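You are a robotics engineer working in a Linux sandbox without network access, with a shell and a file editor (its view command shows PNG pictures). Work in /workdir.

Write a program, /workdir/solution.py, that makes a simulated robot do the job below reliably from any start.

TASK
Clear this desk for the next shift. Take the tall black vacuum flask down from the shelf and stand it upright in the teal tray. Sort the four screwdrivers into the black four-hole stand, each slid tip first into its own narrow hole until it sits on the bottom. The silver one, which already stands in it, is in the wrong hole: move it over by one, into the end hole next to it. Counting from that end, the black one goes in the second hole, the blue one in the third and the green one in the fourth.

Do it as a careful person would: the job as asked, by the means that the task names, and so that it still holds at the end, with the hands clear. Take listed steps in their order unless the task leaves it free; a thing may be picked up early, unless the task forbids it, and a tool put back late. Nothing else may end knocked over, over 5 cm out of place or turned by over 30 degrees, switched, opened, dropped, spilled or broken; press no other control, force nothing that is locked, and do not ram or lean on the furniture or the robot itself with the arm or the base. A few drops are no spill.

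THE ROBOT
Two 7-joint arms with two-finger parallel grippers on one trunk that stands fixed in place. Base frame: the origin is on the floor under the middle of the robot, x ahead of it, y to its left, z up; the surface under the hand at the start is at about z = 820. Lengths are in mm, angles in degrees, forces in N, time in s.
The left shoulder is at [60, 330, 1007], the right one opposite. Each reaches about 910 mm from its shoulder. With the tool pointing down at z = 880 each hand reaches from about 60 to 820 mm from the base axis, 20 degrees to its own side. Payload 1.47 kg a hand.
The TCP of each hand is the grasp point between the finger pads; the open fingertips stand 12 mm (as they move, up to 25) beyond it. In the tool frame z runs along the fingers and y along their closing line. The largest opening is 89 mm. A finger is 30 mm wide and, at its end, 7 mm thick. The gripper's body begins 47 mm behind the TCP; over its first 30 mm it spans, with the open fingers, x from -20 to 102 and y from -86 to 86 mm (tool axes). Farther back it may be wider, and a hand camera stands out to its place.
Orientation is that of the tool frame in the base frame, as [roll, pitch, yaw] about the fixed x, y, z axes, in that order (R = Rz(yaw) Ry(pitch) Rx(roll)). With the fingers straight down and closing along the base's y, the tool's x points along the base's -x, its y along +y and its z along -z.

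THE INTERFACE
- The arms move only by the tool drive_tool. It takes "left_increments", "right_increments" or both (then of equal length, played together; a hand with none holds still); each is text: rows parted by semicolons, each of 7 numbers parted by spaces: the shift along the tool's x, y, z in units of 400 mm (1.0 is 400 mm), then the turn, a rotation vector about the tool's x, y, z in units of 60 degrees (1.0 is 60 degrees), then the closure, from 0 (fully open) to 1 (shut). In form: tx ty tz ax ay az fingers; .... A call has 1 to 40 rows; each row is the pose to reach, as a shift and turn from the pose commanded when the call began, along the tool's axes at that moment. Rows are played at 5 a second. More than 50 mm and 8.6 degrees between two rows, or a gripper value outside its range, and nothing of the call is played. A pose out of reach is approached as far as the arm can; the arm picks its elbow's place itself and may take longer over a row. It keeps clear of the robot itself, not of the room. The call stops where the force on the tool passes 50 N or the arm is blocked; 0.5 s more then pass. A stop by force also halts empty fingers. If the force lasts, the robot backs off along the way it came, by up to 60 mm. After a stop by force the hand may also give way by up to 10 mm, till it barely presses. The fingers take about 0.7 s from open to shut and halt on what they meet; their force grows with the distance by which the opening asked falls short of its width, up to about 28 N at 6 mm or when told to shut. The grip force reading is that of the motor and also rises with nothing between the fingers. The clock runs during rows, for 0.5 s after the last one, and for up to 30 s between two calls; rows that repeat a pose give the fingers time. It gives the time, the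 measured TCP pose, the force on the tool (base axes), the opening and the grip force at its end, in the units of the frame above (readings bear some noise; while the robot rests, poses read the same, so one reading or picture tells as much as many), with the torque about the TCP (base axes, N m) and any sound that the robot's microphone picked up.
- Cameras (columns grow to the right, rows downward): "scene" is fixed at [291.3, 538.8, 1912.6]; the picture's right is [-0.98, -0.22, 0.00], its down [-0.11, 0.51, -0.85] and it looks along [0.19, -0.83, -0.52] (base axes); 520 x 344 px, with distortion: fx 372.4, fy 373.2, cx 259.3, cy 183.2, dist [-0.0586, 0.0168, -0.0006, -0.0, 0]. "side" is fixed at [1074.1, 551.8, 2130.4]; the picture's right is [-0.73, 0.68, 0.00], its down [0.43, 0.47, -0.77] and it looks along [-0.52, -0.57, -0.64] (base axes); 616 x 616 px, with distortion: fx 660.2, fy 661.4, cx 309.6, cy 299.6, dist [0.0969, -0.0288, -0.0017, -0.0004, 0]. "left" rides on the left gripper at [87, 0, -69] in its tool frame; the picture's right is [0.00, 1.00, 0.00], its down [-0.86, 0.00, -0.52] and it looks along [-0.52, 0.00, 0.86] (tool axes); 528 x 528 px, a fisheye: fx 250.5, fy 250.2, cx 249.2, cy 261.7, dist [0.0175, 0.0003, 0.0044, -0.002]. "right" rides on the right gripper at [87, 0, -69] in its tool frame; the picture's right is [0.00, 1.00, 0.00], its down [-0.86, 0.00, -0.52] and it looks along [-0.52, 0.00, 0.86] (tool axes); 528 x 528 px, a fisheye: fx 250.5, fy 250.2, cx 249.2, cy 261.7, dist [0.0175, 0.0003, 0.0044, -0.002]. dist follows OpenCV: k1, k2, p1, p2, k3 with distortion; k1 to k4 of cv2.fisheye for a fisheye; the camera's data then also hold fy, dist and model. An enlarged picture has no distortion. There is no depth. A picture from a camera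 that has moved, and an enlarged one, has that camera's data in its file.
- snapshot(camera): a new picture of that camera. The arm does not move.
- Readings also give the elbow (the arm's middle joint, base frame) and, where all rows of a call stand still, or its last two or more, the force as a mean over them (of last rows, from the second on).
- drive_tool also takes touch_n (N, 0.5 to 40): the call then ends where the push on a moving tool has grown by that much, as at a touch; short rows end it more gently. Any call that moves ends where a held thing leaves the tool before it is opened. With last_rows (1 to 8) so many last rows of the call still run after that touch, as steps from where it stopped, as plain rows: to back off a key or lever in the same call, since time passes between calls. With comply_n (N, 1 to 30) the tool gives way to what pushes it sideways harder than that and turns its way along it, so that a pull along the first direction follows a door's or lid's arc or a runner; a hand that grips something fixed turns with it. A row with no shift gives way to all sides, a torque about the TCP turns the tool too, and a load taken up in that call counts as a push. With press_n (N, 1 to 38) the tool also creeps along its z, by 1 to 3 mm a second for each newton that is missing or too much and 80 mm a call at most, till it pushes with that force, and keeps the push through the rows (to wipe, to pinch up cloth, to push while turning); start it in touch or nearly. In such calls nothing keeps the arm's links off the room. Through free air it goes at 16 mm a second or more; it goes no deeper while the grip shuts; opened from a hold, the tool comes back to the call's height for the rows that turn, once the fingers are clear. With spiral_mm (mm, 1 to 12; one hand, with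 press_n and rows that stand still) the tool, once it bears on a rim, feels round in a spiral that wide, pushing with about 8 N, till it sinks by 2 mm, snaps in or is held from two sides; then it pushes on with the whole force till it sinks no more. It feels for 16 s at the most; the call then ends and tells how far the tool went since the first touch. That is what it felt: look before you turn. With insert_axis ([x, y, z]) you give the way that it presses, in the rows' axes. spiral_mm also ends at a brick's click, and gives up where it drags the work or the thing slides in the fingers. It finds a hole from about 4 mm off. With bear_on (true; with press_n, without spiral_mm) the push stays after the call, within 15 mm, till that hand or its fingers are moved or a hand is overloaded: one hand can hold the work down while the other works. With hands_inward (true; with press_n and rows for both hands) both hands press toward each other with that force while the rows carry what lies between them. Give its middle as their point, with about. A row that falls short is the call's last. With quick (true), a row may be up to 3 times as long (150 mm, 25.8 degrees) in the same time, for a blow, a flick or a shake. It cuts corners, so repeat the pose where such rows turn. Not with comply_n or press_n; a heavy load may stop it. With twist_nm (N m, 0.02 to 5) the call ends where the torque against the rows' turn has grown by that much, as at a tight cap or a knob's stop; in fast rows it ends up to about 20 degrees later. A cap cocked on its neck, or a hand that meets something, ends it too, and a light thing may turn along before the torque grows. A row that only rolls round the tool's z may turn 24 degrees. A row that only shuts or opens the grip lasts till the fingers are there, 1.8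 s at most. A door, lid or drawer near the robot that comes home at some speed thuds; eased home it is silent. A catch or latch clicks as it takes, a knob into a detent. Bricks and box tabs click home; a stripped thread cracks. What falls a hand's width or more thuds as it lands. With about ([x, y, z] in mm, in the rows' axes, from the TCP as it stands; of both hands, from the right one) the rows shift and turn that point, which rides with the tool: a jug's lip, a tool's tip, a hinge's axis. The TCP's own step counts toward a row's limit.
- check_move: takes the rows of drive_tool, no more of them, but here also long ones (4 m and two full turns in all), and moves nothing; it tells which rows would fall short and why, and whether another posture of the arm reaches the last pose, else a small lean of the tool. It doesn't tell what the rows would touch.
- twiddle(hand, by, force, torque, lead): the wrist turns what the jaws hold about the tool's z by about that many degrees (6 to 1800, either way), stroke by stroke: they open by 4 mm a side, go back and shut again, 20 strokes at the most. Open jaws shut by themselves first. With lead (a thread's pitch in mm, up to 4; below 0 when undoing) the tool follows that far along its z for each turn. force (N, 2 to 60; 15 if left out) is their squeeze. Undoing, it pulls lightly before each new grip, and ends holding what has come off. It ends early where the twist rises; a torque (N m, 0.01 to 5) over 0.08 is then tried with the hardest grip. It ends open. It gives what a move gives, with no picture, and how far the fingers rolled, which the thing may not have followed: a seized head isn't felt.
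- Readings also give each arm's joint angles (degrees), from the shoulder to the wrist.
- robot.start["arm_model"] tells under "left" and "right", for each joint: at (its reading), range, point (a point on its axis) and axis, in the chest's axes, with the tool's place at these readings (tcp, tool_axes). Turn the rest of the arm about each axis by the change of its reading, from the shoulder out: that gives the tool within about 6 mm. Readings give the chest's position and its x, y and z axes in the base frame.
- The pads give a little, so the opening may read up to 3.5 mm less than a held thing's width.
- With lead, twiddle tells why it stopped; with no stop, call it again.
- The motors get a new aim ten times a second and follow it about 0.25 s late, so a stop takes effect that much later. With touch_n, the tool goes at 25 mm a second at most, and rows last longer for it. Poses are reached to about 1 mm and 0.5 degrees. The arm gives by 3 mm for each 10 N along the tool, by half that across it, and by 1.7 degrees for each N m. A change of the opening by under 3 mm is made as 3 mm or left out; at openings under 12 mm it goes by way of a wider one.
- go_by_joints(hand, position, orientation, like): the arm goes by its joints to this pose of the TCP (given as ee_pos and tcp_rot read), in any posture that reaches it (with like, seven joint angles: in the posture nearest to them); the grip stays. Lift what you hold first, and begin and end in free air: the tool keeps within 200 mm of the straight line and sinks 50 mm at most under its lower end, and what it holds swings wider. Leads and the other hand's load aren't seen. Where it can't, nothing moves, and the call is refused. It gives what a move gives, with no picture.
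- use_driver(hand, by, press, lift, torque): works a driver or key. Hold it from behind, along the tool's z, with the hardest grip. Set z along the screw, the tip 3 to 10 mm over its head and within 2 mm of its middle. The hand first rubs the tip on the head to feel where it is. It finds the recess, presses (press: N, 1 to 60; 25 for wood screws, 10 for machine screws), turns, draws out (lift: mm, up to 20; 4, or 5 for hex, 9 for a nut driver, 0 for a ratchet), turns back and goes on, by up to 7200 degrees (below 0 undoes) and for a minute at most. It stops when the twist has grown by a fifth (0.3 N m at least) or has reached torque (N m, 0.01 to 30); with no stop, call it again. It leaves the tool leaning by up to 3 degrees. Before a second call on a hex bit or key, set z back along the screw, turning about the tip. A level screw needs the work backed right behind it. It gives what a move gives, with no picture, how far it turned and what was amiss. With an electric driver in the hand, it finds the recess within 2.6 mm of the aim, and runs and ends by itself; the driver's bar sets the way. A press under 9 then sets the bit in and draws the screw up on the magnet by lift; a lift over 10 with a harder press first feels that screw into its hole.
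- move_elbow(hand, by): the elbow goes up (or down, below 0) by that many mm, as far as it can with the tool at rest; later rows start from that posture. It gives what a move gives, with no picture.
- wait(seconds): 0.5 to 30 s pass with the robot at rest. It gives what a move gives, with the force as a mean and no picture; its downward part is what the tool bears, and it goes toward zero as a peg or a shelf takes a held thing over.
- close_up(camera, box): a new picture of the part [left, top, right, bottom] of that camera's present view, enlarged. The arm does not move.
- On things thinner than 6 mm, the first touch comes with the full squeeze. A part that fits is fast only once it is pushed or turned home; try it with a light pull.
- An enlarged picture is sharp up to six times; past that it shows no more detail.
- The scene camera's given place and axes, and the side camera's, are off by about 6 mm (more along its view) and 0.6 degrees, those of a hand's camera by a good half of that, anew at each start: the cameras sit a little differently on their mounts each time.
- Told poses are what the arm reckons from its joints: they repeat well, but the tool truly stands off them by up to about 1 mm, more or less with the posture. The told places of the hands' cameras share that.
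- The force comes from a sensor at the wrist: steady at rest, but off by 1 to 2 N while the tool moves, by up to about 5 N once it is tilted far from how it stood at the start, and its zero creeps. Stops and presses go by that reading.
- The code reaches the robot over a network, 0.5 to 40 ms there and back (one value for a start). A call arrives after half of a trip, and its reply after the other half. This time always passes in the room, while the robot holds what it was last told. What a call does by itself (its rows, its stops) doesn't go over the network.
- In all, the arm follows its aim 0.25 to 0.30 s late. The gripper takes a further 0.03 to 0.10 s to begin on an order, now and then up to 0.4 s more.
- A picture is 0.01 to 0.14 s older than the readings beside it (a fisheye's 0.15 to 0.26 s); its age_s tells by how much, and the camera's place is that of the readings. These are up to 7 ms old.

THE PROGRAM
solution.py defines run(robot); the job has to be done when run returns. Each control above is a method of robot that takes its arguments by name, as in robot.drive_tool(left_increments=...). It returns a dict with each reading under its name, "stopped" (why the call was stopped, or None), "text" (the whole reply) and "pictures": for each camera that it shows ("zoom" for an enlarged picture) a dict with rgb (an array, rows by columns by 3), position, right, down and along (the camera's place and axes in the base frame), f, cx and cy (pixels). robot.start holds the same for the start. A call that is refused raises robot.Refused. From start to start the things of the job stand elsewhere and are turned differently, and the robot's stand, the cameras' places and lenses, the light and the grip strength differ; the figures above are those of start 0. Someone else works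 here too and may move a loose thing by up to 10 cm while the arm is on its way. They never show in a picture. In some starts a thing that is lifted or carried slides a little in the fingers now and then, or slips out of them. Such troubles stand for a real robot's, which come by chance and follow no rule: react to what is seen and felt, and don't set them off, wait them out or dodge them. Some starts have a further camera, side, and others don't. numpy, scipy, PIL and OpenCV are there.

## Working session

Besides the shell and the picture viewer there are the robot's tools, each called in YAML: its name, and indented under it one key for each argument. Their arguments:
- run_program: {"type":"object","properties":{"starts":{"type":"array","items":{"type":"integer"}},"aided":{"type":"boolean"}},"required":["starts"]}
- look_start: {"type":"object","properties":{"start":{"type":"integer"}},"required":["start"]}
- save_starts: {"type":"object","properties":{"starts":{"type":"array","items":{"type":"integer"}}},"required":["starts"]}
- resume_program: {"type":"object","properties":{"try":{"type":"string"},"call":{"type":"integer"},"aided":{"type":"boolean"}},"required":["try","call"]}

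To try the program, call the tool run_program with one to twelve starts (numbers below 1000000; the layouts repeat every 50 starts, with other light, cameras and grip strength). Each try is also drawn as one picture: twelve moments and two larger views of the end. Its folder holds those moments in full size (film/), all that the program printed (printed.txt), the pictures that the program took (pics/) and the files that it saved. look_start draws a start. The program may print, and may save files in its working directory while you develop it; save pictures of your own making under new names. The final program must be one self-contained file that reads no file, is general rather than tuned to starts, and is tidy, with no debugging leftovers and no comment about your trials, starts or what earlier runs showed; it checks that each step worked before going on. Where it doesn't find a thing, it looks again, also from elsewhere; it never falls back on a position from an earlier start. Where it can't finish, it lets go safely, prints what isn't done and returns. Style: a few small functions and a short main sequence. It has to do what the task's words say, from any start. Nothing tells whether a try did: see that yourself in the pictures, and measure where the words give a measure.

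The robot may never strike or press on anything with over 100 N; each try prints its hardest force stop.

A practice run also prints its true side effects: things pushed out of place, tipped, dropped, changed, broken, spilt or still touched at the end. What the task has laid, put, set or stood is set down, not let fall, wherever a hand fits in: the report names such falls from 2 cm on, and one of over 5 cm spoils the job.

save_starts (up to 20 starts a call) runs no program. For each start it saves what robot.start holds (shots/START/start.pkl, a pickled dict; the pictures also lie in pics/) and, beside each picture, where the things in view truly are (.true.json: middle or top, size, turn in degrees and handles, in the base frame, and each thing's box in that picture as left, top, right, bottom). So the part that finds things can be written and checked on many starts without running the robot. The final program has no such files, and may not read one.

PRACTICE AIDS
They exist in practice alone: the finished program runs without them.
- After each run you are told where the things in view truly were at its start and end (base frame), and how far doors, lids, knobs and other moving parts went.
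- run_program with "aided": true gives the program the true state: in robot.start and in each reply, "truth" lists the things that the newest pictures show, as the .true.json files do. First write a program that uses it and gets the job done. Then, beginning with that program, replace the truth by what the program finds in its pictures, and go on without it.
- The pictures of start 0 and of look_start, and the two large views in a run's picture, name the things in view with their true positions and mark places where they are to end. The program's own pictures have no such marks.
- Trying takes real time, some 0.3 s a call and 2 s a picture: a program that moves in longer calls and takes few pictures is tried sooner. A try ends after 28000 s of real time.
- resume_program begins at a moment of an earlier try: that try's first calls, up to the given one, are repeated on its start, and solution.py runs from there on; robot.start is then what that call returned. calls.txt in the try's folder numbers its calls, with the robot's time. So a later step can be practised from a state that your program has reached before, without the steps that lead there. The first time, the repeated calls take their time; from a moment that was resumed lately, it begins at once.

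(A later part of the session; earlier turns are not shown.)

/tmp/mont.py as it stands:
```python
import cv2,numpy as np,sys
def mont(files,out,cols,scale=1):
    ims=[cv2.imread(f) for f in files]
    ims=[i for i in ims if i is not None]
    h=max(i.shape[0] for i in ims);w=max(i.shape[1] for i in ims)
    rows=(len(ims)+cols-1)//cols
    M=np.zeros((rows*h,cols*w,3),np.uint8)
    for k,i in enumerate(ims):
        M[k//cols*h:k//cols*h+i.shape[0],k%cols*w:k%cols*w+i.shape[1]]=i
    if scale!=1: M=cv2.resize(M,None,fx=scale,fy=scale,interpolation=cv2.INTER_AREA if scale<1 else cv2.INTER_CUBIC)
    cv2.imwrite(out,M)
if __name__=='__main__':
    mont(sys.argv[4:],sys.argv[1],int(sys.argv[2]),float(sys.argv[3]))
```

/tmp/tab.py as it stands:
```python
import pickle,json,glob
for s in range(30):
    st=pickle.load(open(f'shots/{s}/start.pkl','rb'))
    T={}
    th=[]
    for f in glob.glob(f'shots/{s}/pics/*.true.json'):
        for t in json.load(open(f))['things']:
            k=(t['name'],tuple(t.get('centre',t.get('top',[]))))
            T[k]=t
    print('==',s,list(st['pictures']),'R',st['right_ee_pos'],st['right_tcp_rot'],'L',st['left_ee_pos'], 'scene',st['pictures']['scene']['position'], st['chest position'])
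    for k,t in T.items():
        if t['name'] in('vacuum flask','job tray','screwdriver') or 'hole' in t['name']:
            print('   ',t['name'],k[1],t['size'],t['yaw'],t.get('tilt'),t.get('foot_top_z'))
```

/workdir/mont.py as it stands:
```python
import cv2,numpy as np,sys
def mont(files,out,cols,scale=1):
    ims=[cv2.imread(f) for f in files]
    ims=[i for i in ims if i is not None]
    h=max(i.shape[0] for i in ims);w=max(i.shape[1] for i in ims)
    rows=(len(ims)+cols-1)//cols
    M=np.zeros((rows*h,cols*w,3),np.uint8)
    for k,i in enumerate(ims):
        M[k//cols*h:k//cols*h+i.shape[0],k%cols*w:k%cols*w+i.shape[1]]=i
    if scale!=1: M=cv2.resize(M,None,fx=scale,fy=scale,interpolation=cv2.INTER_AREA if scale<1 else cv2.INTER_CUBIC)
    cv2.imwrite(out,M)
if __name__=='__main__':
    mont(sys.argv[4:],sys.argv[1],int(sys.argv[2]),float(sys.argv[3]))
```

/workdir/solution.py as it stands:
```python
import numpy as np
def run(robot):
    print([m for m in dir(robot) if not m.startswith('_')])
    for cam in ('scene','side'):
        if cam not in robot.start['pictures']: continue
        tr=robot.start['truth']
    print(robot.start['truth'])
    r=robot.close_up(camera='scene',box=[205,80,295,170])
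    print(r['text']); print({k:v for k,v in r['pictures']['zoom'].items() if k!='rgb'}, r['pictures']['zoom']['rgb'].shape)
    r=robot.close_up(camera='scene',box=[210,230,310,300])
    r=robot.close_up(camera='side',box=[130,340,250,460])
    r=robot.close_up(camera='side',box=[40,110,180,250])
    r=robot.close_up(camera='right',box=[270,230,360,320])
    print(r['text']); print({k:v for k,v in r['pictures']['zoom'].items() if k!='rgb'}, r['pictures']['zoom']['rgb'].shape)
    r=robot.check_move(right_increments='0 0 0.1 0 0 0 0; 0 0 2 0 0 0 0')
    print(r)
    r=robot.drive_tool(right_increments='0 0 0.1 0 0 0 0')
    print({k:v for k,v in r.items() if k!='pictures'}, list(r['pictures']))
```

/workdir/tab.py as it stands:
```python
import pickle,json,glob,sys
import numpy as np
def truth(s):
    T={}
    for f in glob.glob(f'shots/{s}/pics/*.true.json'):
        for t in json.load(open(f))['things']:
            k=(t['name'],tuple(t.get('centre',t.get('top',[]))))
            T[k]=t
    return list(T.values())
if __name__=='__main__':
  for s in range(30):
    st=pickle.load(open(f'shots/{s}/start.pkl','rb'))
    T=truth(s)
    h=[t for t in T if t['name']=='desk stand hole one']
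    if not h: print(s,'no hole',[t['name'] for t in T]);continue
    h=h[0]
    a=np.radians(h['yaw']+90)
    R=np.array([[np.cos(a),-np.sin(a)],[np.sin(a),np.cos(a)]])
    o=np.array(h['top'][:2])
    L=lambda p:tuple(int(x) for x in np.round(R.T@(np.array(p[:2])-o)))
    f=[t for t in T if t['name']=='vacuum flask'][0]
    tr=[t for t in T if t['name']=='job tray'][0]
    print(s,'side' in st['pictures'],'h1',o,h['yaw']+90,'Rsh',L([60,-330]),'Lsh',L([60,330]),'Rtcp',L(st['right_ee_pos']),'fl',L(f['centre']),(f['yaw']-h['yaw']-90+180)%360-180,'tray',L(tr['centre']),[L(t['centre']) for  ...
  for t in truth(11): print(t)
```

View /workdir/v/a.png

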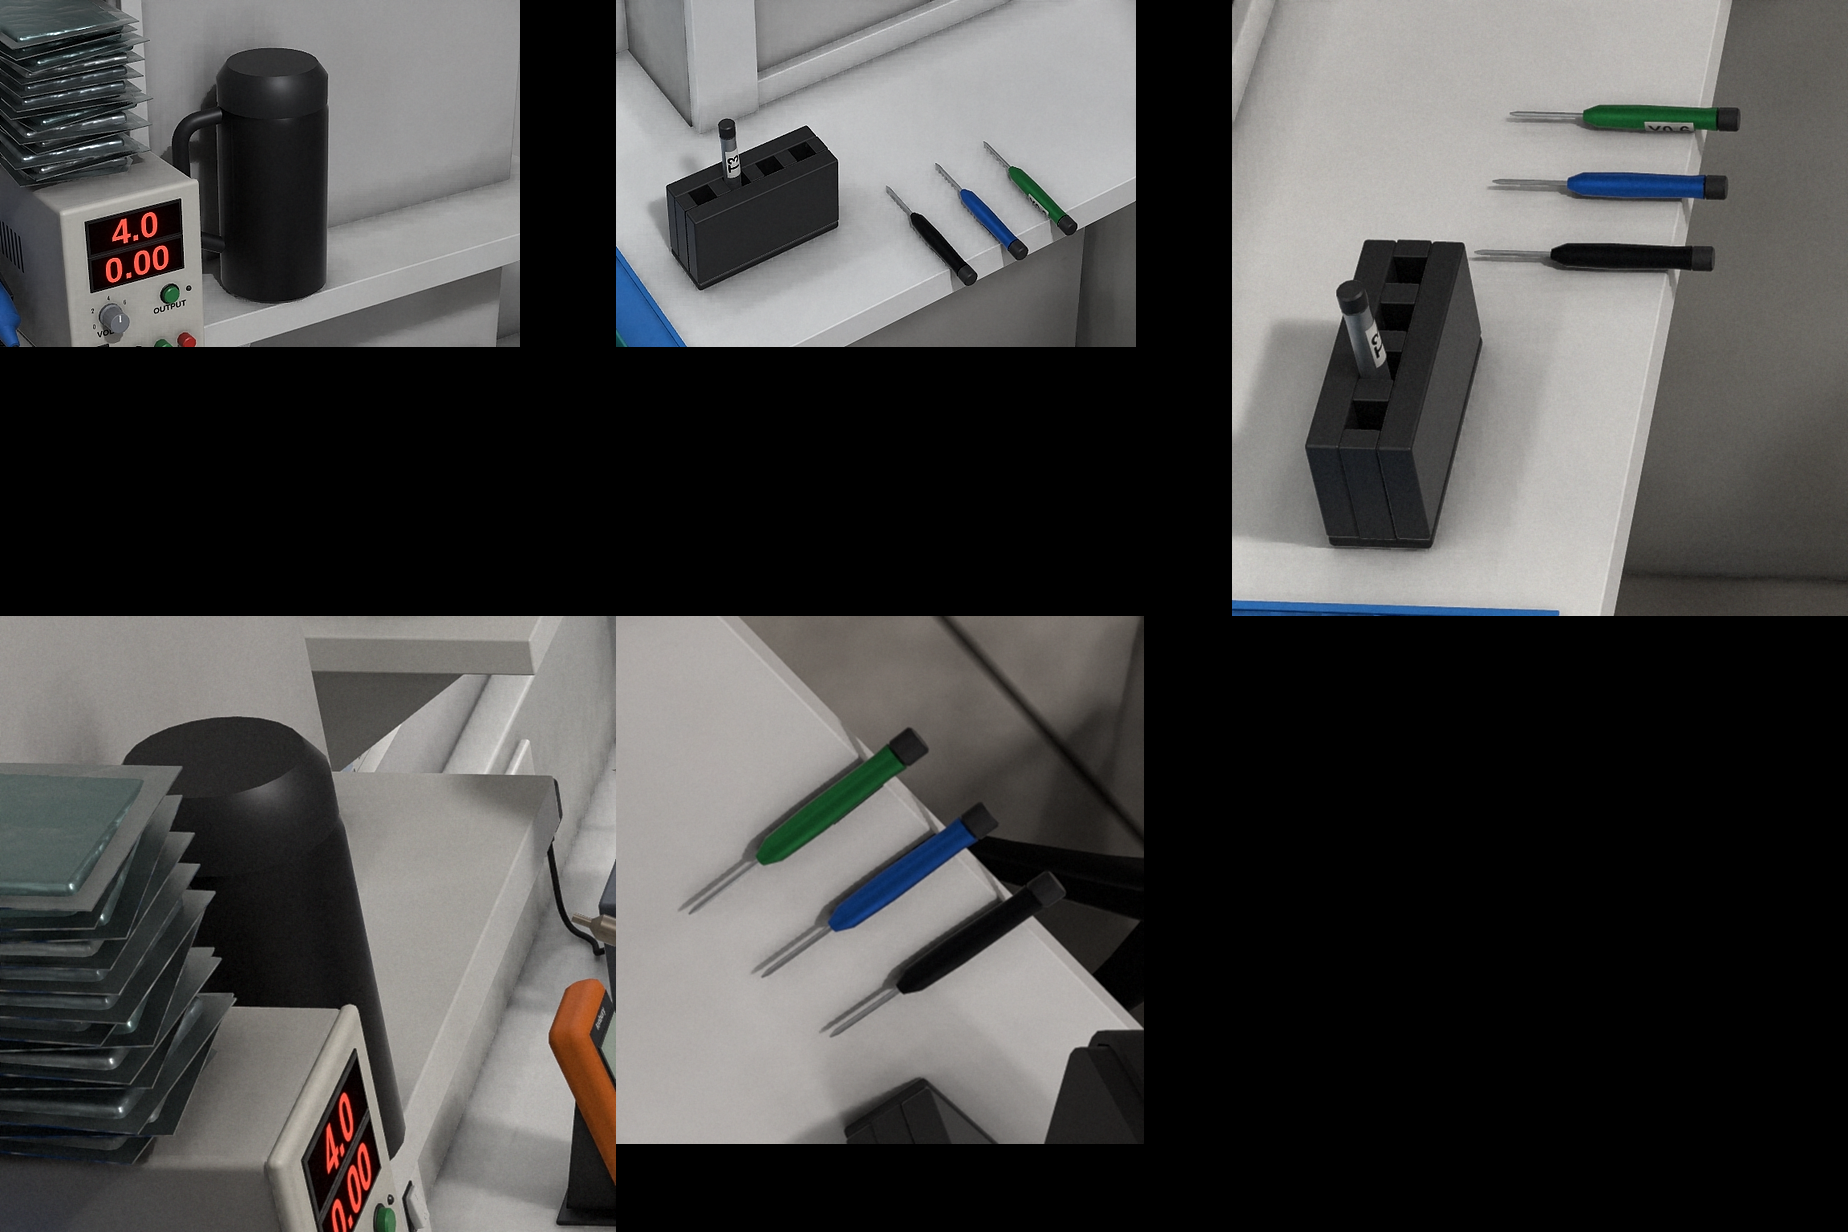

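View /workdir/runs/003_start0/film.png

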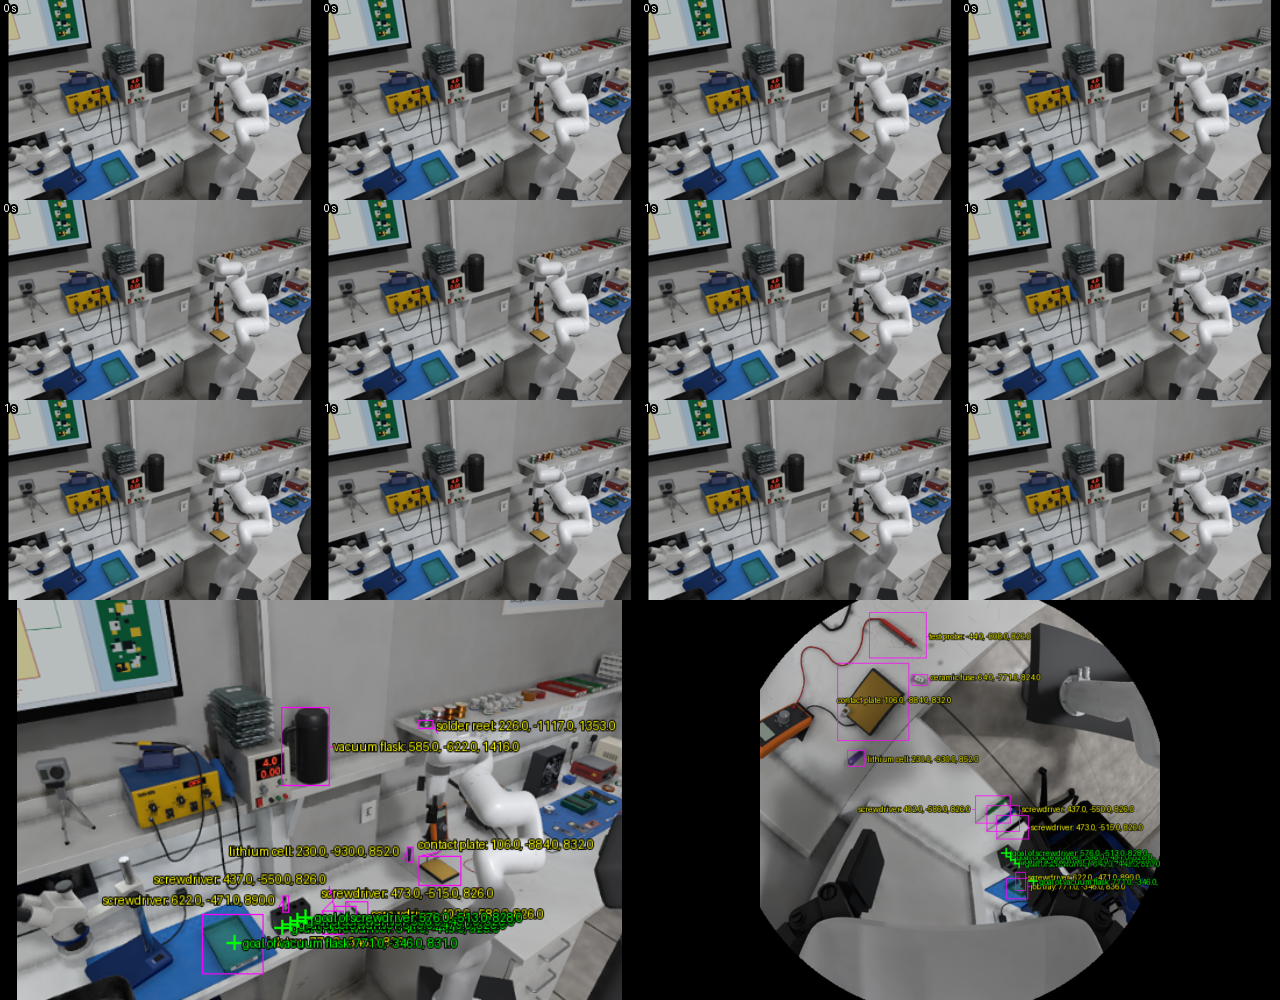

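```bash
cd /workdir; cat > devlib.py <<'E'
import numpy as np, cv2, pickle
from scipy.spatial.transform import Rotation as Rot
from scipy.optimize import least_squares
np.set_printoptions(precision=2,suppress=True,linewidth=200)
def unit(v):
    v=np.asarray(v,float); return v/np.linalg.norm(v)
def pose(R,p):
    T=np.eye(4);T[:3,:3]=R;T[:3,3]=p;return T
def rz(a): return Rot.from_euler('z',a,degrees=True).as_matrix()
def tool_rot(yaw,dip,roll=0):
    """tool z heads along yaw, dipping by dip; roll 0: camera on top"""
    base=np.array([[0,0,1],[0,-1,0],[1,0,0]],float)
    return rz(yaw)@Rot.from_euler('y',dip,degrees=True).as_matrix()@base@rz(roll)
def desk_from_truth(tr):
    h=[t for t in tr if t['name']=='desk stand hole one'][0]
    return pose(rz(h['yaw']+90),[h['top'][0],h['top'][1],0])
class Kin:
    def __init__(s,start,hand):
        m=start['arm_model'][hand]
        s.at=np.array(m['at']);s.rng=np.array(m['range'])
        C=np.array(start['chest axes']).T;c=np.array(start['chest position'])
        s.pt=np.array(m['point'])@C.T+c;s.ax=np.array(m['axis'])@C.T
        s.ax/=np.linalg.norm(s.ax,axis=1)[:,None]
        s.T0=pose(C@np.array(m['tool_axes']).T,C@np.array(m['tcp'])+c)
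    def fk(s,q):
        R=np.eye(3);t=np.zeros(3);P=[];A=[]
        Rs=Rot.from_rotvec(s.ax*np.radians(q-s.at)[:,None]).as_matrix()
        for i in range(7):
            P.append(R@s.pt[i]+t);A.append(R@s.ax[i])
            t=t+R@(s.pt[i]-Rs[i]@s.pt[i]);R=R@Rs[i]
        return pose(R,t)@s.T0,np.array(P),np.array(A)
    def ik(s,T,q,it=60,margin=3):
        q=np.array(q,float)
        for _ in range(it):
            F,P,A=s.fk(q)
            e=np.r_[T[:3,3]-F[:3,3],200*Rot.from_matrix(T[:3,:3]@F[:3,:3].T).as_rotvec()]
            if np.linalg.norm(e)<0.3: return q
            J=np.vstack([np.cross(A,F[:3,3]-P).T,200*A.T])
            d=np.degrees(J.T@np.linalg.solve(J@J.T+100*np.eye(6),e))
            q=np.clip(q+d*min(1,20/abs(d).max()),s.rng[:,0]+margin,s.rng[:,1]-margin)
        return None
class Arm:
    def __init__(s,robot,hand):
        s.robot=robot;s.hand=hand;s.r=robot.start;s.grip=0.;s.kin=Kin(robot.start,hand) if 'arm_model' in robot.start else None
    def get(s,k): return np.array(s.r[f'{s.hand}_{k}'])
    @property
    def T(s): return pose(Rot.from_euler('xyz',s.get('tcp_rot'),degrees=True).as_matrix(),s.get('ee_pos'))
    def rows(s,Ts,step=40,turn=7):
        out=[];a=s.T
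        for b in Ts:
            rv=Rot.from_matrix(a[:3,:3].T@b[:3,:3]).as_rotvec();d=b[:3,3]-a[:3,3]
            n=max(1,int(np.ceil(max(np.linalg.norm(d)/step,np.degrees(np.linalg.norm(rv))/turn))))
            out+=[pose(a[:3,:3]@Rot.from_rotvec(rv*k/n).as_matrix(),a[:3,3]+d*k/n) for k in range(1,n+1)]
            a=b
        return out
    def text(s,Ts):
        I=np.linalg.inv(s.T);o=[]
        for T in Ts:
            d=I@T
            o.append(' '.join(f'{x:.5f}' for x in [*(d[:3,3]/400),*(np.degrees(Rot.from_matrix(d[:3,:3]).as_rotvec())/60),s.grip]))
        return '; '.join(o)
    def move(s,*Ts,step=40,turn=7,hold=1,**kw):
        rows=s.rows(Ts,step,turn);rows+=[rows[-1]]*hold
        while rows:
            k=1
            T0=s.T
            while k<min(40,len(rows)) and Rot.from_matrix(T0[:3,:3].T@rows[k][:3,:3]).magnitude()<2.9:k+=1
            s.r=s.robot.drive_tool(**{f'{s.hand}_increments':s.text(rows[:k])},**kw);rows=rows[k:]
            if s.r['stopped']: print('STOP',s.r['stopped']);break
        return s.r['stopped']
    def jaw(s,width,n=4):
        s.grip=float(np.clip(1-width/88.8,0,1))
        s.r=s.robot.drive_tool(**{f'{s.hand}_increments':'; '.join([f'0 0 0 0 0 0 {s.grip:.4f}']*n)})
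    def joints(s,T,like=None):
        kw={} if like is None else {'like':[float(x) for x in like]}
        s.r=s.robot.go_by_joints(hand=s.hand,position=[float(x) for x in T[:3,3]],orientation=[float(x) for x in Rot.from_matrix(T[:3,:3]).as_euler('xyz',degrees=True)],**kw)
    def snap(s): return s.robot.snapshot(camera=s.hand)['pictures'][s.hand]
    def status(s,tag,D=np.eye(4)):
        T=np.linalg.inv(D)@s.T
        print(tag,'t',s.r['time_s'],'p',T[:3,3],'z',T[:3,2],'x',T[:3,0],'q',s.get('joint angles'),'F',D[:3,:3].T@s.get('contact_force'),'M',D[:3,:3].T@s.get('wrist_torque'),'w',s.get('grip_width'),s.get('grasp_force'),s.r['stopped'])
def cam_axes(c): return np.array([c['right'],c['down'],c['along']],float)
def project(c,P):
    v=(np.atleast_2d(P)-c['position'])@cam_axes(c).T
    m=c.get('model');k=c.get('dist')
    if m=='fisheye':
        r=np.hypot(v[:,0],v[:,1])+1e-9;t=np.arctan2(r,v[:,2])
        xy=v[:,:2]*(t*(1+k[0]*t**2+k[1]*t**4+k[2]*t**6+k[3]*t**8)/r)[:,None]
    else:
        xy=v[:,:2]/v[:,2:]
        if m=='radial':
            x,y=xy.T;r2=x*x+y*y;g=1+k[0]*r2+k[1]*r2**2+k[4]*r2**3
            xy=np.c_[x*g+2*k[2]*x*y+k[3]*(r2+2*x*x),y*g+k[2]*(r2+2*y*y)+2*k[3]*x*y]
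    return xy*[c['f'],c.get('fy',c['f'])]+[c['cx'],c['cy']]
def rays(c,uv):
    uv=np.atleast_2d(np.array(uv,float));m=c.get('model')
    xy=(uv-[c['cx'],c['cy']])/[c['f'],c.get('fy',c['f'])]
    if m=='fisheye':
        k=c['dist'];r=np.linalg.norm(xy,axis=1)+1e-9;t=r.copy()
        for _ in range(10): t=r/(1+k[0]*t**2+k[1]*t**4+k[2]*t**6+k[3]*t**8)
        v=np.c_[xy*(np.sin(t)/r)[:,None],np.cos(t)]
    else:
        if m=='radial': xy=cv2.undistortPoints(xy[:,None],np.eye(3),np.array(c['dist']))[:,0]
        v=np.c_[xy,np.ones(len(xy))]
    v=v@cam_axes(c);return v/np.linalg.norm(v,axis=1)[:,None]
E
cat > mk.sh <<'E'
#!/bin/bash
cat devlib.py $1 > solution.py
E
chmod +x mk.sh
cat > /tmp/t.py <<'E'
import sys;sys.path.insert(0,'/workdir')
from devlib import *
from tab import truth
rng=np.random.default_rng(0)
for s in (0,3,5,11):
    st=pickle.load(open(f'/workdir/shots/{s}/start.pkl','rb'));D=desk_from_truth(truth(s));K=Kin(st,'right')
    print('start',s,K.at)
    for name,p,R in [('flask',[90,-200,1430],tool_rot(0,0)),('look',[-120,-250,1430],tool_rot(0,0)),('lookdesk',[-130,-150,1000],tool_rot(0,45)),('tray',[20,100,950],tool_rot(30,0)),('ins',[0,0,940],tool_rot(0,0))]:
        T=D@pose(R,p);sol=[]
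        for k in range(40):
            q=K.ik(T,rng.uniform(K.rng[:,0],K.rng[:,1]))
            if q is not None:
                F,P,A=K.fk(q);Pd=(P-D[:3,3])@D[:3,:3];sol.append((Pd[3,2],q,Pd[3],Pd[4]))
        sol.sort(key=lambda x:-x[0])
        print(name,len(sol))
        for x in sol[:4]:print('    ',x[1].round(),x[2].round(),x[3].round())
E
python3 /tmp/t.py
```

```text
start 0 [-51.6   -6.99 -17.58  80.03  -2.22 106.62 110.24]
flask 21
     [ 127.   10. -165.   97.  -64.    7.   66.] [-492. -313. 1305.] [-157. -270. 1399.]
     [-172.   12.  144.   95.  -81.   17.   73.] [-480. -359. 1303.] [-157. -273. 1408.]
     [-172.   12.  144.   95.  -81.   17.   73.] [-480. -359. 1303.] [-157. -273. 1408.]
     [  99.   13. -141.   99.  -46.    2.   55.] [-497. -283. 1302.] [-157. -262. 1386.]
look 24
     [  -0.  -32.    2.  105.  107.  -49. -113.] [-574. -402. 1284.] [-367. -180. 1460.]
     [-49. -52.  10. 133. -10.  10.  18.] [-692. -301. 1228.] [-367. -274. 1358.]
     [  62.   52. -162.  105.  -96.  -59.  130.] [-536. -130. 1227.] [-367. -308. 1479.]
     [-51. -52.  11. 133.  -5.   9.  14.] [-692. -294. 1227.] [-367. -269. 1356.]
lookdesk 17
     [ -56.  -21.   52.  133.  153.  -29. -116.] [-561. -271. 1292.] [-281.  -82. 1198.]
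     [ 113.   27. -125.  131.  172.  -28. -136.] [-577. -246. 1282.] [-266.  -98. 1213.]
     [ -80.  -37.   55.  132. -155.  -29. -172.] [-595. -203. 1259.] [-251. -139. 1228.]
     [-157.   42.  149.  155.  -74.   47.   86.] [-529. -486. 1256.] [-309. -226. 1170.]
tray 18
     [-141.  -30.  137.  120. -161.   50. -172.] [-441. -149. 1241.] [-199.  -14. 1025.]
     [  39.   30.  -43.  120. -161.   50. -172.] [-441. -149. 1241.] [-199.  -14. 1025.]
     [-141.  -30.  137.  120. -161.   50. -172.] [-441. -149. 1241.] [-199.  -14. 1025.]
     [ 131.  -33. -131.  123. -169.   61.  150.] [-304. -298. 1235.] [-175.  -56. 1016.]
ins 19
     [ -30.   23.   36.  132. -132.   81.  150.] [-354. -255. 1260.] [-247.  -38. 1006.]
     [-118.  -39.  117.  127. -115.   46.  170.] [-510. -120. 1221.] [-247.  -13. 1015.]
     [ 172.  -49. -160.  114.   48.  -89.  -23.] [-302. -159. 1161.] [-247.   30.  870.]
     [-131.  -59.  136.  121.   68.  -53.    6.] [-475.  -54. 1127.] [-247.   -7.  864.]
start 3 [-12.41 -35.37 -31.46  96.3  -19.23 113.65 133.11]
flask 15
     [-172.   25.  171.  100.  101.  -46. -111.] [-384. -342. 1295.] [-157. -129. 1457.]
     [-150.   28.  159.  100.   91.  -55. -109.] [-351. -370. 1289.] [-157. -128. 1455.]
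     [ 106.   31. -158.   92. -158.  -27.  171.] [-430. -207. 1284.] [-157. -212. 1505.]
     [ -99.  -38.   24.   98. -115.  -37.  138.] [-411. -147. 1267.] [-157. -251. 1486.]
look 9
     [  44.  -47.    4.  111.   92.  -92. -116.] [-352. -456. 1244.] [-367. -182. 1463.]
     [  44.  -47.    4.  111.   92.  -92. -116.] [-352. -456. 1244.] [-367. -182. 1463.]
     [-134.  -54.   -3.  111.  -92.  -92.  123.] [-352.  -69. 1220.] [-367. -314. 1471.]
     [ -93.  -57.   -5.  109. -119.  -62.  134.] [-493. -120. 1212.] [-367. -305. 1483.]
lookdesk 15
     [ 37. -37.   1. 159. 129. -63. -70.] [-363. -407. 1274.] [-323.  -78. 1156.]
     [ 172.   43. -152.  154.  152.  -46. -101.] [-493. -357. 1252.] [-294.  -75. 1185.]
     [ 172.   43. -152.  154.  152.  -46. -101.] [-493. -357. 1252.] [-294.  -75. 1185.]
     [-91.  50. 145. 163. 114. -92. -49.] [-187. -396. 1229.] [-340.  -93. 1139.]
tray 16
     [ -13.    3.   24.  151. -151.   67.  167.] [-303. -225. 1297.] [-185.  -38. 1024.]
     [-139.   -3.  150.  151. -151.   66.  169.] [-314. -217. 1297.] [-186.  -36. 1025.]
     [  45.    3.  -33.  151. -151.   66.  169.] [-315. -216. 1297.] [-187.  -36. 1025.]
     [ -85.  -26.   98.  149. -147.   54. -172.] [-415. -150. 1267.] [-199.  -14. 1025.]
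ins 20
     [-164.   -2. -172.  155. -110.   82.  159.] [-319. -217. 1298.] [-247.  -27. 1011.]
     [ 22.  38.   3. 143.  70. -92.   0.] [-261.  -72. 1207.] [-247.   -0.  864.]
     [-121.  -43.  150.  145.   79.  -71.    8.] [-374.  -44. 1190.] [-247.  -10.  865.]
     [-70. -72.  90. 153. -87.  16. 169.] [-574. -110. 1098.] [-247.  -15. 1015.]
start 5 [-51.58  -7.   -17.58  80.01  -2.23 106.6  110.31]
flask 20
     [ -10.  -21.   -9.   93.  118.  -30. -125.] [-434. -265. 1299.] [-157. -138. 1474.]
     [ -81.  -23.   18.   90. -134.  -26.  145.] [-440. -173. 1296.] [-157. -244. 1492.]
     [-48. -31.   3. 122. -11.  -1.  13.] [-501. -218. 1285.] [-157. -217. 1356.]
     [ 126.   31. -170.  122.   10.   -1.   -5.] [-501. -201. 1284.] [-157. -193. 1354.]
look 18
     [ -63.  -49.   -8.  105. -145.  -43.  146.] [-576. -174. 1237.] [-367. -293. 1493.]
     [   7.  -53.    0.  109.  113.  -59. -130.] [-519. -383. 1227.] [-367. -191. 1479.]
     [  15.  -53.   -1.  110.  107.  -64. -126.] [-494. -401. 1226.] [-367. -189. 1475.]
     [  45.  -54.   -4.  111.   89.  -86. -123.] [-392. -432. 1222.] [-367. -186. 1471.]
lookdesk 17
     [  9. -44.   3. 159. 131. -48. -95.] [-493. -357. 1255.] [-300.  -74. 1179.]
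     [ 24. -44.  -6. 161. 123. -56. -86.] [-449. -385. 1253.] [-309.  -74. 1171.]
     [ -34.  -49.   20.  153.  170.  -34. -145.] [-583. -243. 1236.] [-261. -106. 1218.]
     [ -36.  -49.   20.  153.  172.  -34. -147.] [-585. -239. 1235.] [-259. -108. 1220.]
tray 6
     [  83.   17.  -82.  151. -162.   60. -172.] [-409. -122. 1285.] [-199.  -14. 1025.]
     [ -97.  -17.   98.  151. -162.   60. -172.] [-409. -122. 1285.] [-199.  -14. 1025.]
     [  83.   17.  -82.  151. -162.   60. -172.] [-409. -122. 1285.] [-199.  -14. 1025.]
     [-116.  -74.  111.  151.   18.  -73.   65.] [-442.   61. 1069.] [-160.  -83.  918.]
ins 15
     [  64.   -1.  -55.  158. -124.   78.  161.] [-362. -188. 1300.] [-247.  -24. 1012.]
     [  59.   -1.  -50.  158. -124.   78.  162.] [-363. -188. 1300.] [-247.  -24. 1012.]
     [  59.   -1.  -50.  158. -124.   78.  162.] [-363. -188. 1300.] [-247.  -24. 1012.]
     [ -32.   -1.   40.  158. -124.   77.  162.] [-367. -185. 1300.] [-247.  -23. 1012.]
start 11 [  60.33  -40.19  -28.43   99.15  -20.03  115.96 -151.22]
flask 0
look 23
     [-156.    7. -172.   91.  -80.   32.   79.] [-649. -502. 1304.] [-367. -325. 1416.]
     [-138.    7.  172.   91.  -82.   34.   80.] [-643. -510. 1304.] [-367. -325. 1416.]
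     [-122.    8.  158.   91.  -85.   36.   80.] [-638. -517. 1304.] [-367. -325. 1417.]
     [-34. -15.  54.  93. -63.  21.  74.] [-673. -455. 1298.] [-367. -323. 1409.]
lookdesk 21
     [-147.  -14. -172.  108.  -57.   35.   82.] [-563. -444. 1279.] [-312. -225. 1167.]
     [-147.  -14. -172.  108.  -57.   35.   82.] [-563. -444. 1279.] [-312. -225. 1167.]
     [ 61.  14. -23. 109. -48.  30.  77.] [-583. -421. 1279.] [-317. -224. 1162.]
     [  8.  17.  36. 107. -66.  41.  86.] [-541. -467. 1276.] [-309. -226. 1170.]
tray 0
ins 7
     [  16.   82.   69.   65. -167.   78.  105.] [-393. -385. 1028.] [-247.  -73.  960.]
     [ 14.  98.  91.  65. 172.  79.  93.] [-390. -396.  968.] [-247.  -76.  943.]
     [ 14. 102.  97.  65. 166.  78.  89.] [-393. -395.  951.] [-247.  -76.  938.]
     [  77.  109. -107.   63.   39.   19.   75.] [-550. -251.  924.] [-247.  -74.  920.]
```

```bash
cd /workdir; cat > e1.py <<'E'
def run(robot):
    D=desk_from_truth(robot.start['truth']);a=Arm(robot,'right');pics=[]
    a.status('start',D)
    T=D@pose(tool_rot(0,0),[-150,-330,1430]);q=a.kin.ik(T,[0,-32,2,105,107,-49,-113]);print(q)
    a.joints(T,q);a.status('j',D)
    for p,R in [([-150,-330,1430],tool_rot(0,0)),([-100,-330,1430],tool_rot(35,10)),([-100,-200,1430],tool_rot(0,0)),([-60,-110,1430],tool_rot(0,0)),([-60,-110,1500],tool_rot(0,0)),([-130,-110,1300],tool_rot(10,-10)),([-130,-100,1150],tool_rot(10,0)),([-130,50,1150],tool_rot(30,0)),([-130,100,1050],tool_rot(40,0)),([-130,-100,1000],tool_rot(10,30)),([-130,-200,950],tool_rot(0,30)),([-130,-300,1100],tool_rot(-10,10))]:
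        a.move(D@pose(R,p));a.status('m',D);pics.append(a.snap())
    pickle.dump((D,pics),open('pics.pkl','wb'))
E
./mk.sh e1.py
```

```text
(no output)
```

run_program:
  starts: [0]
  aided: true

```text
start 0: the program ran to its end; ended at 25 s after 25 calls; force stops 0; side effects: none; picture: runs/004_start0/film.png
truly, at the start (base frame, mm): vacuum flask middle [585.0, -622.0, 1416.0], turned 31.0 degrees; job tray middle [771.0, -346.0, 836.0], turned -135.0 degrees; screwdriver middle [622.0, -471.0, 890.0], turned -135.0 degrees; desk stand hole one top [640.0, -449.0, 828.0], turned -135.0 degrees; screwdriver middle [473.0, -515.0, 826.0], turned -135.0 degrees; desk stand hole two top [619.0, -470.0, 828.0], turned -135.0 degrees; screwdriver middle [437.0, -550.0, 826.0], turned -135.0 degrees; desk stand hole three top [598.0, -491.0, 828.0], turned -135.0 degrees; screwdriver middle [402.0, -586.0, 826.0], turned -135.0 degrees; desk stand hole four top [576.0, -513.0, 828.0], turned -135.0 degrees; light bar wall switch middle [398.0, -879.0, 1067.0], turned to 12.0 degrees (shut -12.0, open 12.0); solder reel middle [226.0, -1117.0, 1353.0], turned -135.0 degrees; ceramic fuse middle [64.0, -771.0, 824.0], turned -115.0 degrees; solder reel middle [226.0, -1117.0, 1379.0], turned -95.0 degrees; lithium cell middle [230.0, -930.0, 852.0], turned -135.0 degrees; contact plate middle [106.0, -884.0, 832.0], turned -135.0 degrees
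truly, at the end (base frame, mm): vacuum flask middle [585.0, -622.0, 1416.0], turned 31.0 degrees; job tray middle [771.0, -346.0, 836.0], turned -135.0 degrees; screwdriver middle [622.0, -471.0, 890.0], turned -135.0 degrees; desk stand hole one top [640.0, -449.0, 828.0], turned -135.0 degrees; screwdriver middle [473.0, -515.0, 826.0], turned -135.0 degrees; desk stand hole two top [619.0, -470.0, 828.0], turned -135.0 degrees; screwdriver middle [437.0, -550.0, 826.0], turned -135.0 degrees; desk stand hole three top [598.0, -491.0, 828.0], turned -135.0 degrees; screwdriver middle [402.0, -586.0, 826.0], turned -135.0 degrees; desk stand hole four top [576.0, -513.0, 828.0], turned -135.0 degrees; light bar wall switch middle [398.0, -879.0, 1067.0], turned to 12.0 degrees (shut -12.0, open 12.0); screwdriver stand middle [608.0, -481.0, 857.0], turned -135.0 degrees; shelf power supply output button middle [611.0, -459.0, 1378.0], slid to -0.0 (shut 0.0, open 3.0); shelf power supply power switch middle [659.0, -410.0, 1335.0], turned to 12.0 degrees (shut -12.0, open 12.0); ceramic fuse middle [64.0, -771.0, 824.0], turned -115.0 degrees; shelf power supply voltage dial middle [645.0, -415.0, 1374.0], turned to 120.0 degrees (shut 0.0, open 240.0)
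truly, parts that move: light bar wall switch turns from -12 (shut) to 12 (open) degrees: 12 at the start, 12 to 12 on the way, 12 at the end; shelf power supply output button slides from 0 (shut) to 3 (open) mm: -0 at the start, -0 to -0 on the way, -0 at the end; shelf power supply voltage dial turns from 0 (shut) to 240 (open) degrees: 120 at the start, 120 to 120 on the way, 120 at the end; shelf power supply power switch turns from -12 (shut) to 12 (open) degrees: 12 at the start, 12 to 12 on the way, 12 at the end; wide rework station iron heat dial turns from 0 (shut) to 240 (open) degrees: 0 at the start, 0 to 0 on the way, 0 at the end; wide rework station iron switch turns from -12 (shut) to 12 (open) degrees: -12 at the start, -12 to -12 on the way, -12 at the end
d angle to zero since it is not possible to uniquely determine all angles.
j t 5.4 p [-150.26 -329.87 1430.1 ] z [1. 0. 0.] x [-0. -0.  1.] q [   5.5  -44.    -5.4  108.   109.4  -50.3 -124.2] F [ 0.07 -0.21 -0.4 ] M [ 0.01 -0.07  0.05] w 88.8 0.1 None
m t 6.3 p [-150.19 -329.94 1430.3 ] z [ 1. -0.  0.] x [-0. -0.  1.] q [   5.5  -43.9   -5.4  107.9  109.4  -50.3 -124.2] F [ 0.07 -0.07 -0.4 ] M [ 0.02 -0.08  0.03] w 88.8 0.0 None
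m t 8.2 p [ -99.35 -330.15 1429.5 ] z [ 0.81  0.56 -0.18] x [0.14 0.1  0.98] q [  57.4  -50.4  -29.    71.2  126.8  -68.1 -175.1] F [ 0.   -0.14 -0.2 ] M [ 0.01 -0.06  0.02] w 88.8 0.0 None
m t 10.2 p [ -99.49 -200.18 1430.  ] z [1. 0. 0.] x [-0.  0.  1.] q [  20.9  -23.9   -7.6  100.5   94.7  -58.9 -105.3] F [-0.07 -0.07 -0.5 ] M [ 0.   -0.07 -0.01] w 88.8 0.0 None
m t 11.6 p [ -60.46 -109.53 1430.4 ] z [ 1.  0. -0.] x [ 0. -0.  1.] q [  21.    -5.1   -7.9   83.5   96.4  -59.  -103.6] F [-0.14 -0.14 -0.4 ] M [ 0.02 -0.08  0.03] w 88.8 0.0 None
m t 12.8 p [ -60.1  -110.03 1500.1 ] z [ 1.   -0.01  0.  ] x [-0.  0.  1.] q [  17.5    9.2   -9.6   45.4  114.4  -61.7 -131.3] F [-0.57 -0.   -0.5 ] M [ 0.01 -0.11  0.02] w 88.8 0.0 None
m t 14.8 p [-130.25 -110.31 1300.9 ] z [0.97 0.17 0.17] x [-0.17 -0.03  0.98] q [ 24.8 -25.4  -5.7 141.   61.2 -64.8 -55.1] F [-0.21 -0.07 -0.4 ] M [ 0.01 -0.08  0.02] w 88.8 0.2 None
m t 16.4 p [-129.97 -100.69 1149.2 ] z [0.99 0.17 0.  ] x [0. 0. 1.] q [ 24.9 -14.8  -6.7 155.9  59.2 -69.3 -33.6] F [-0.    0.14 -0.4 ] M [ 0.02 -0.08 -0.01] w 88.8 0.0 None
m t 17.9 p [-130.25   50.35 1150.1 ] z [ 0.87  0.49 -0.  ] x [0. 0. 1.] q [ 25.8  -2.8  -6.4 144.6  41.  -59.5 -24.2] F [-0.35 -0.07 -0.4 ] M [ 0.04 -0.08 -0.02] w 88.8 0.1 None
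m t 19.3 p [-130.32  100.06 1049.  ] z [0.76 0.65 0.  ] x [-0.  0.  1.] q [ 23.8  17.4 -12.  144.2  17.6 -71.1  -2.3] F [-0.14 -0.   -0.2 ] M [ 0.01 -0.04 -0.01] w 88.8 0.1 None
m t 21.4 p [-130.39  -99.98 1000.7 ] z [ 0.85  0.15 -0.5 ] x [0.49 0.09 0.87] q [ 26.7 -11.1  -8.  154.3  80.3 -46.2 -43.3] F [-0.28 -0.14 -0.2 ] M [ 0.   -0.07  0.01] w 88.8 0.0 None
m t 22.8 p [-130.67 -199.97  950.3 ] z [ 0.86 -0.   -0.5 ] x [ 0.5  -0.    0.86] q [ 21.5 -10.8 -12.8 168.9  67.7 -51.2 -24.4] F [-0.    0.14 -0.4 ] M [-0.01 -0.06 -0.01] w 88.8 0.1 None
m t 24.5 p [-129.9  -300.73 1100.1 ] z [ 0.97 -0.17 -0.17] x [ 0.17 -0.03  0.99] q [ 13.1 -34.9 -12.7 169.7  68.6 -65.5 -44.8] F [-0.14 -0.   -0.6 ] M [-0.02 -0.11  0.01] w 88.8 0.1 None
```

```bash
cd /workdir; ls runs/004_start0 runs/004_start0/pics | head -50; cd runs/004_start0/pics; python3 ../../../mont.py ../../../v/a.png 4 1 $(ls *right.png | tail -12)
```

```text
runs/004_start0:
calls.txt
film
film.png
pics
pics.pkl
printed.txt
solution.py

runs/004_start0/pics:
000_left.json
000_left.png
000_right.json
000_right.png
000_scene.json
000_scene.png
000_side.json
000_side.png
004_right.json
004_right.png
006_right.json
006_right.png
008_right.json
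008_right.png
011_right.json
011_right.png
013_right.json
013_right.png
015_right.json
015_right.png
017_right.json
017_right.png
020_right.json
020_right.png
022_right.json
022_right.png
024_right.json
024_right.png
026_right.json
026_right.png
029_right.json
029_right.png
```

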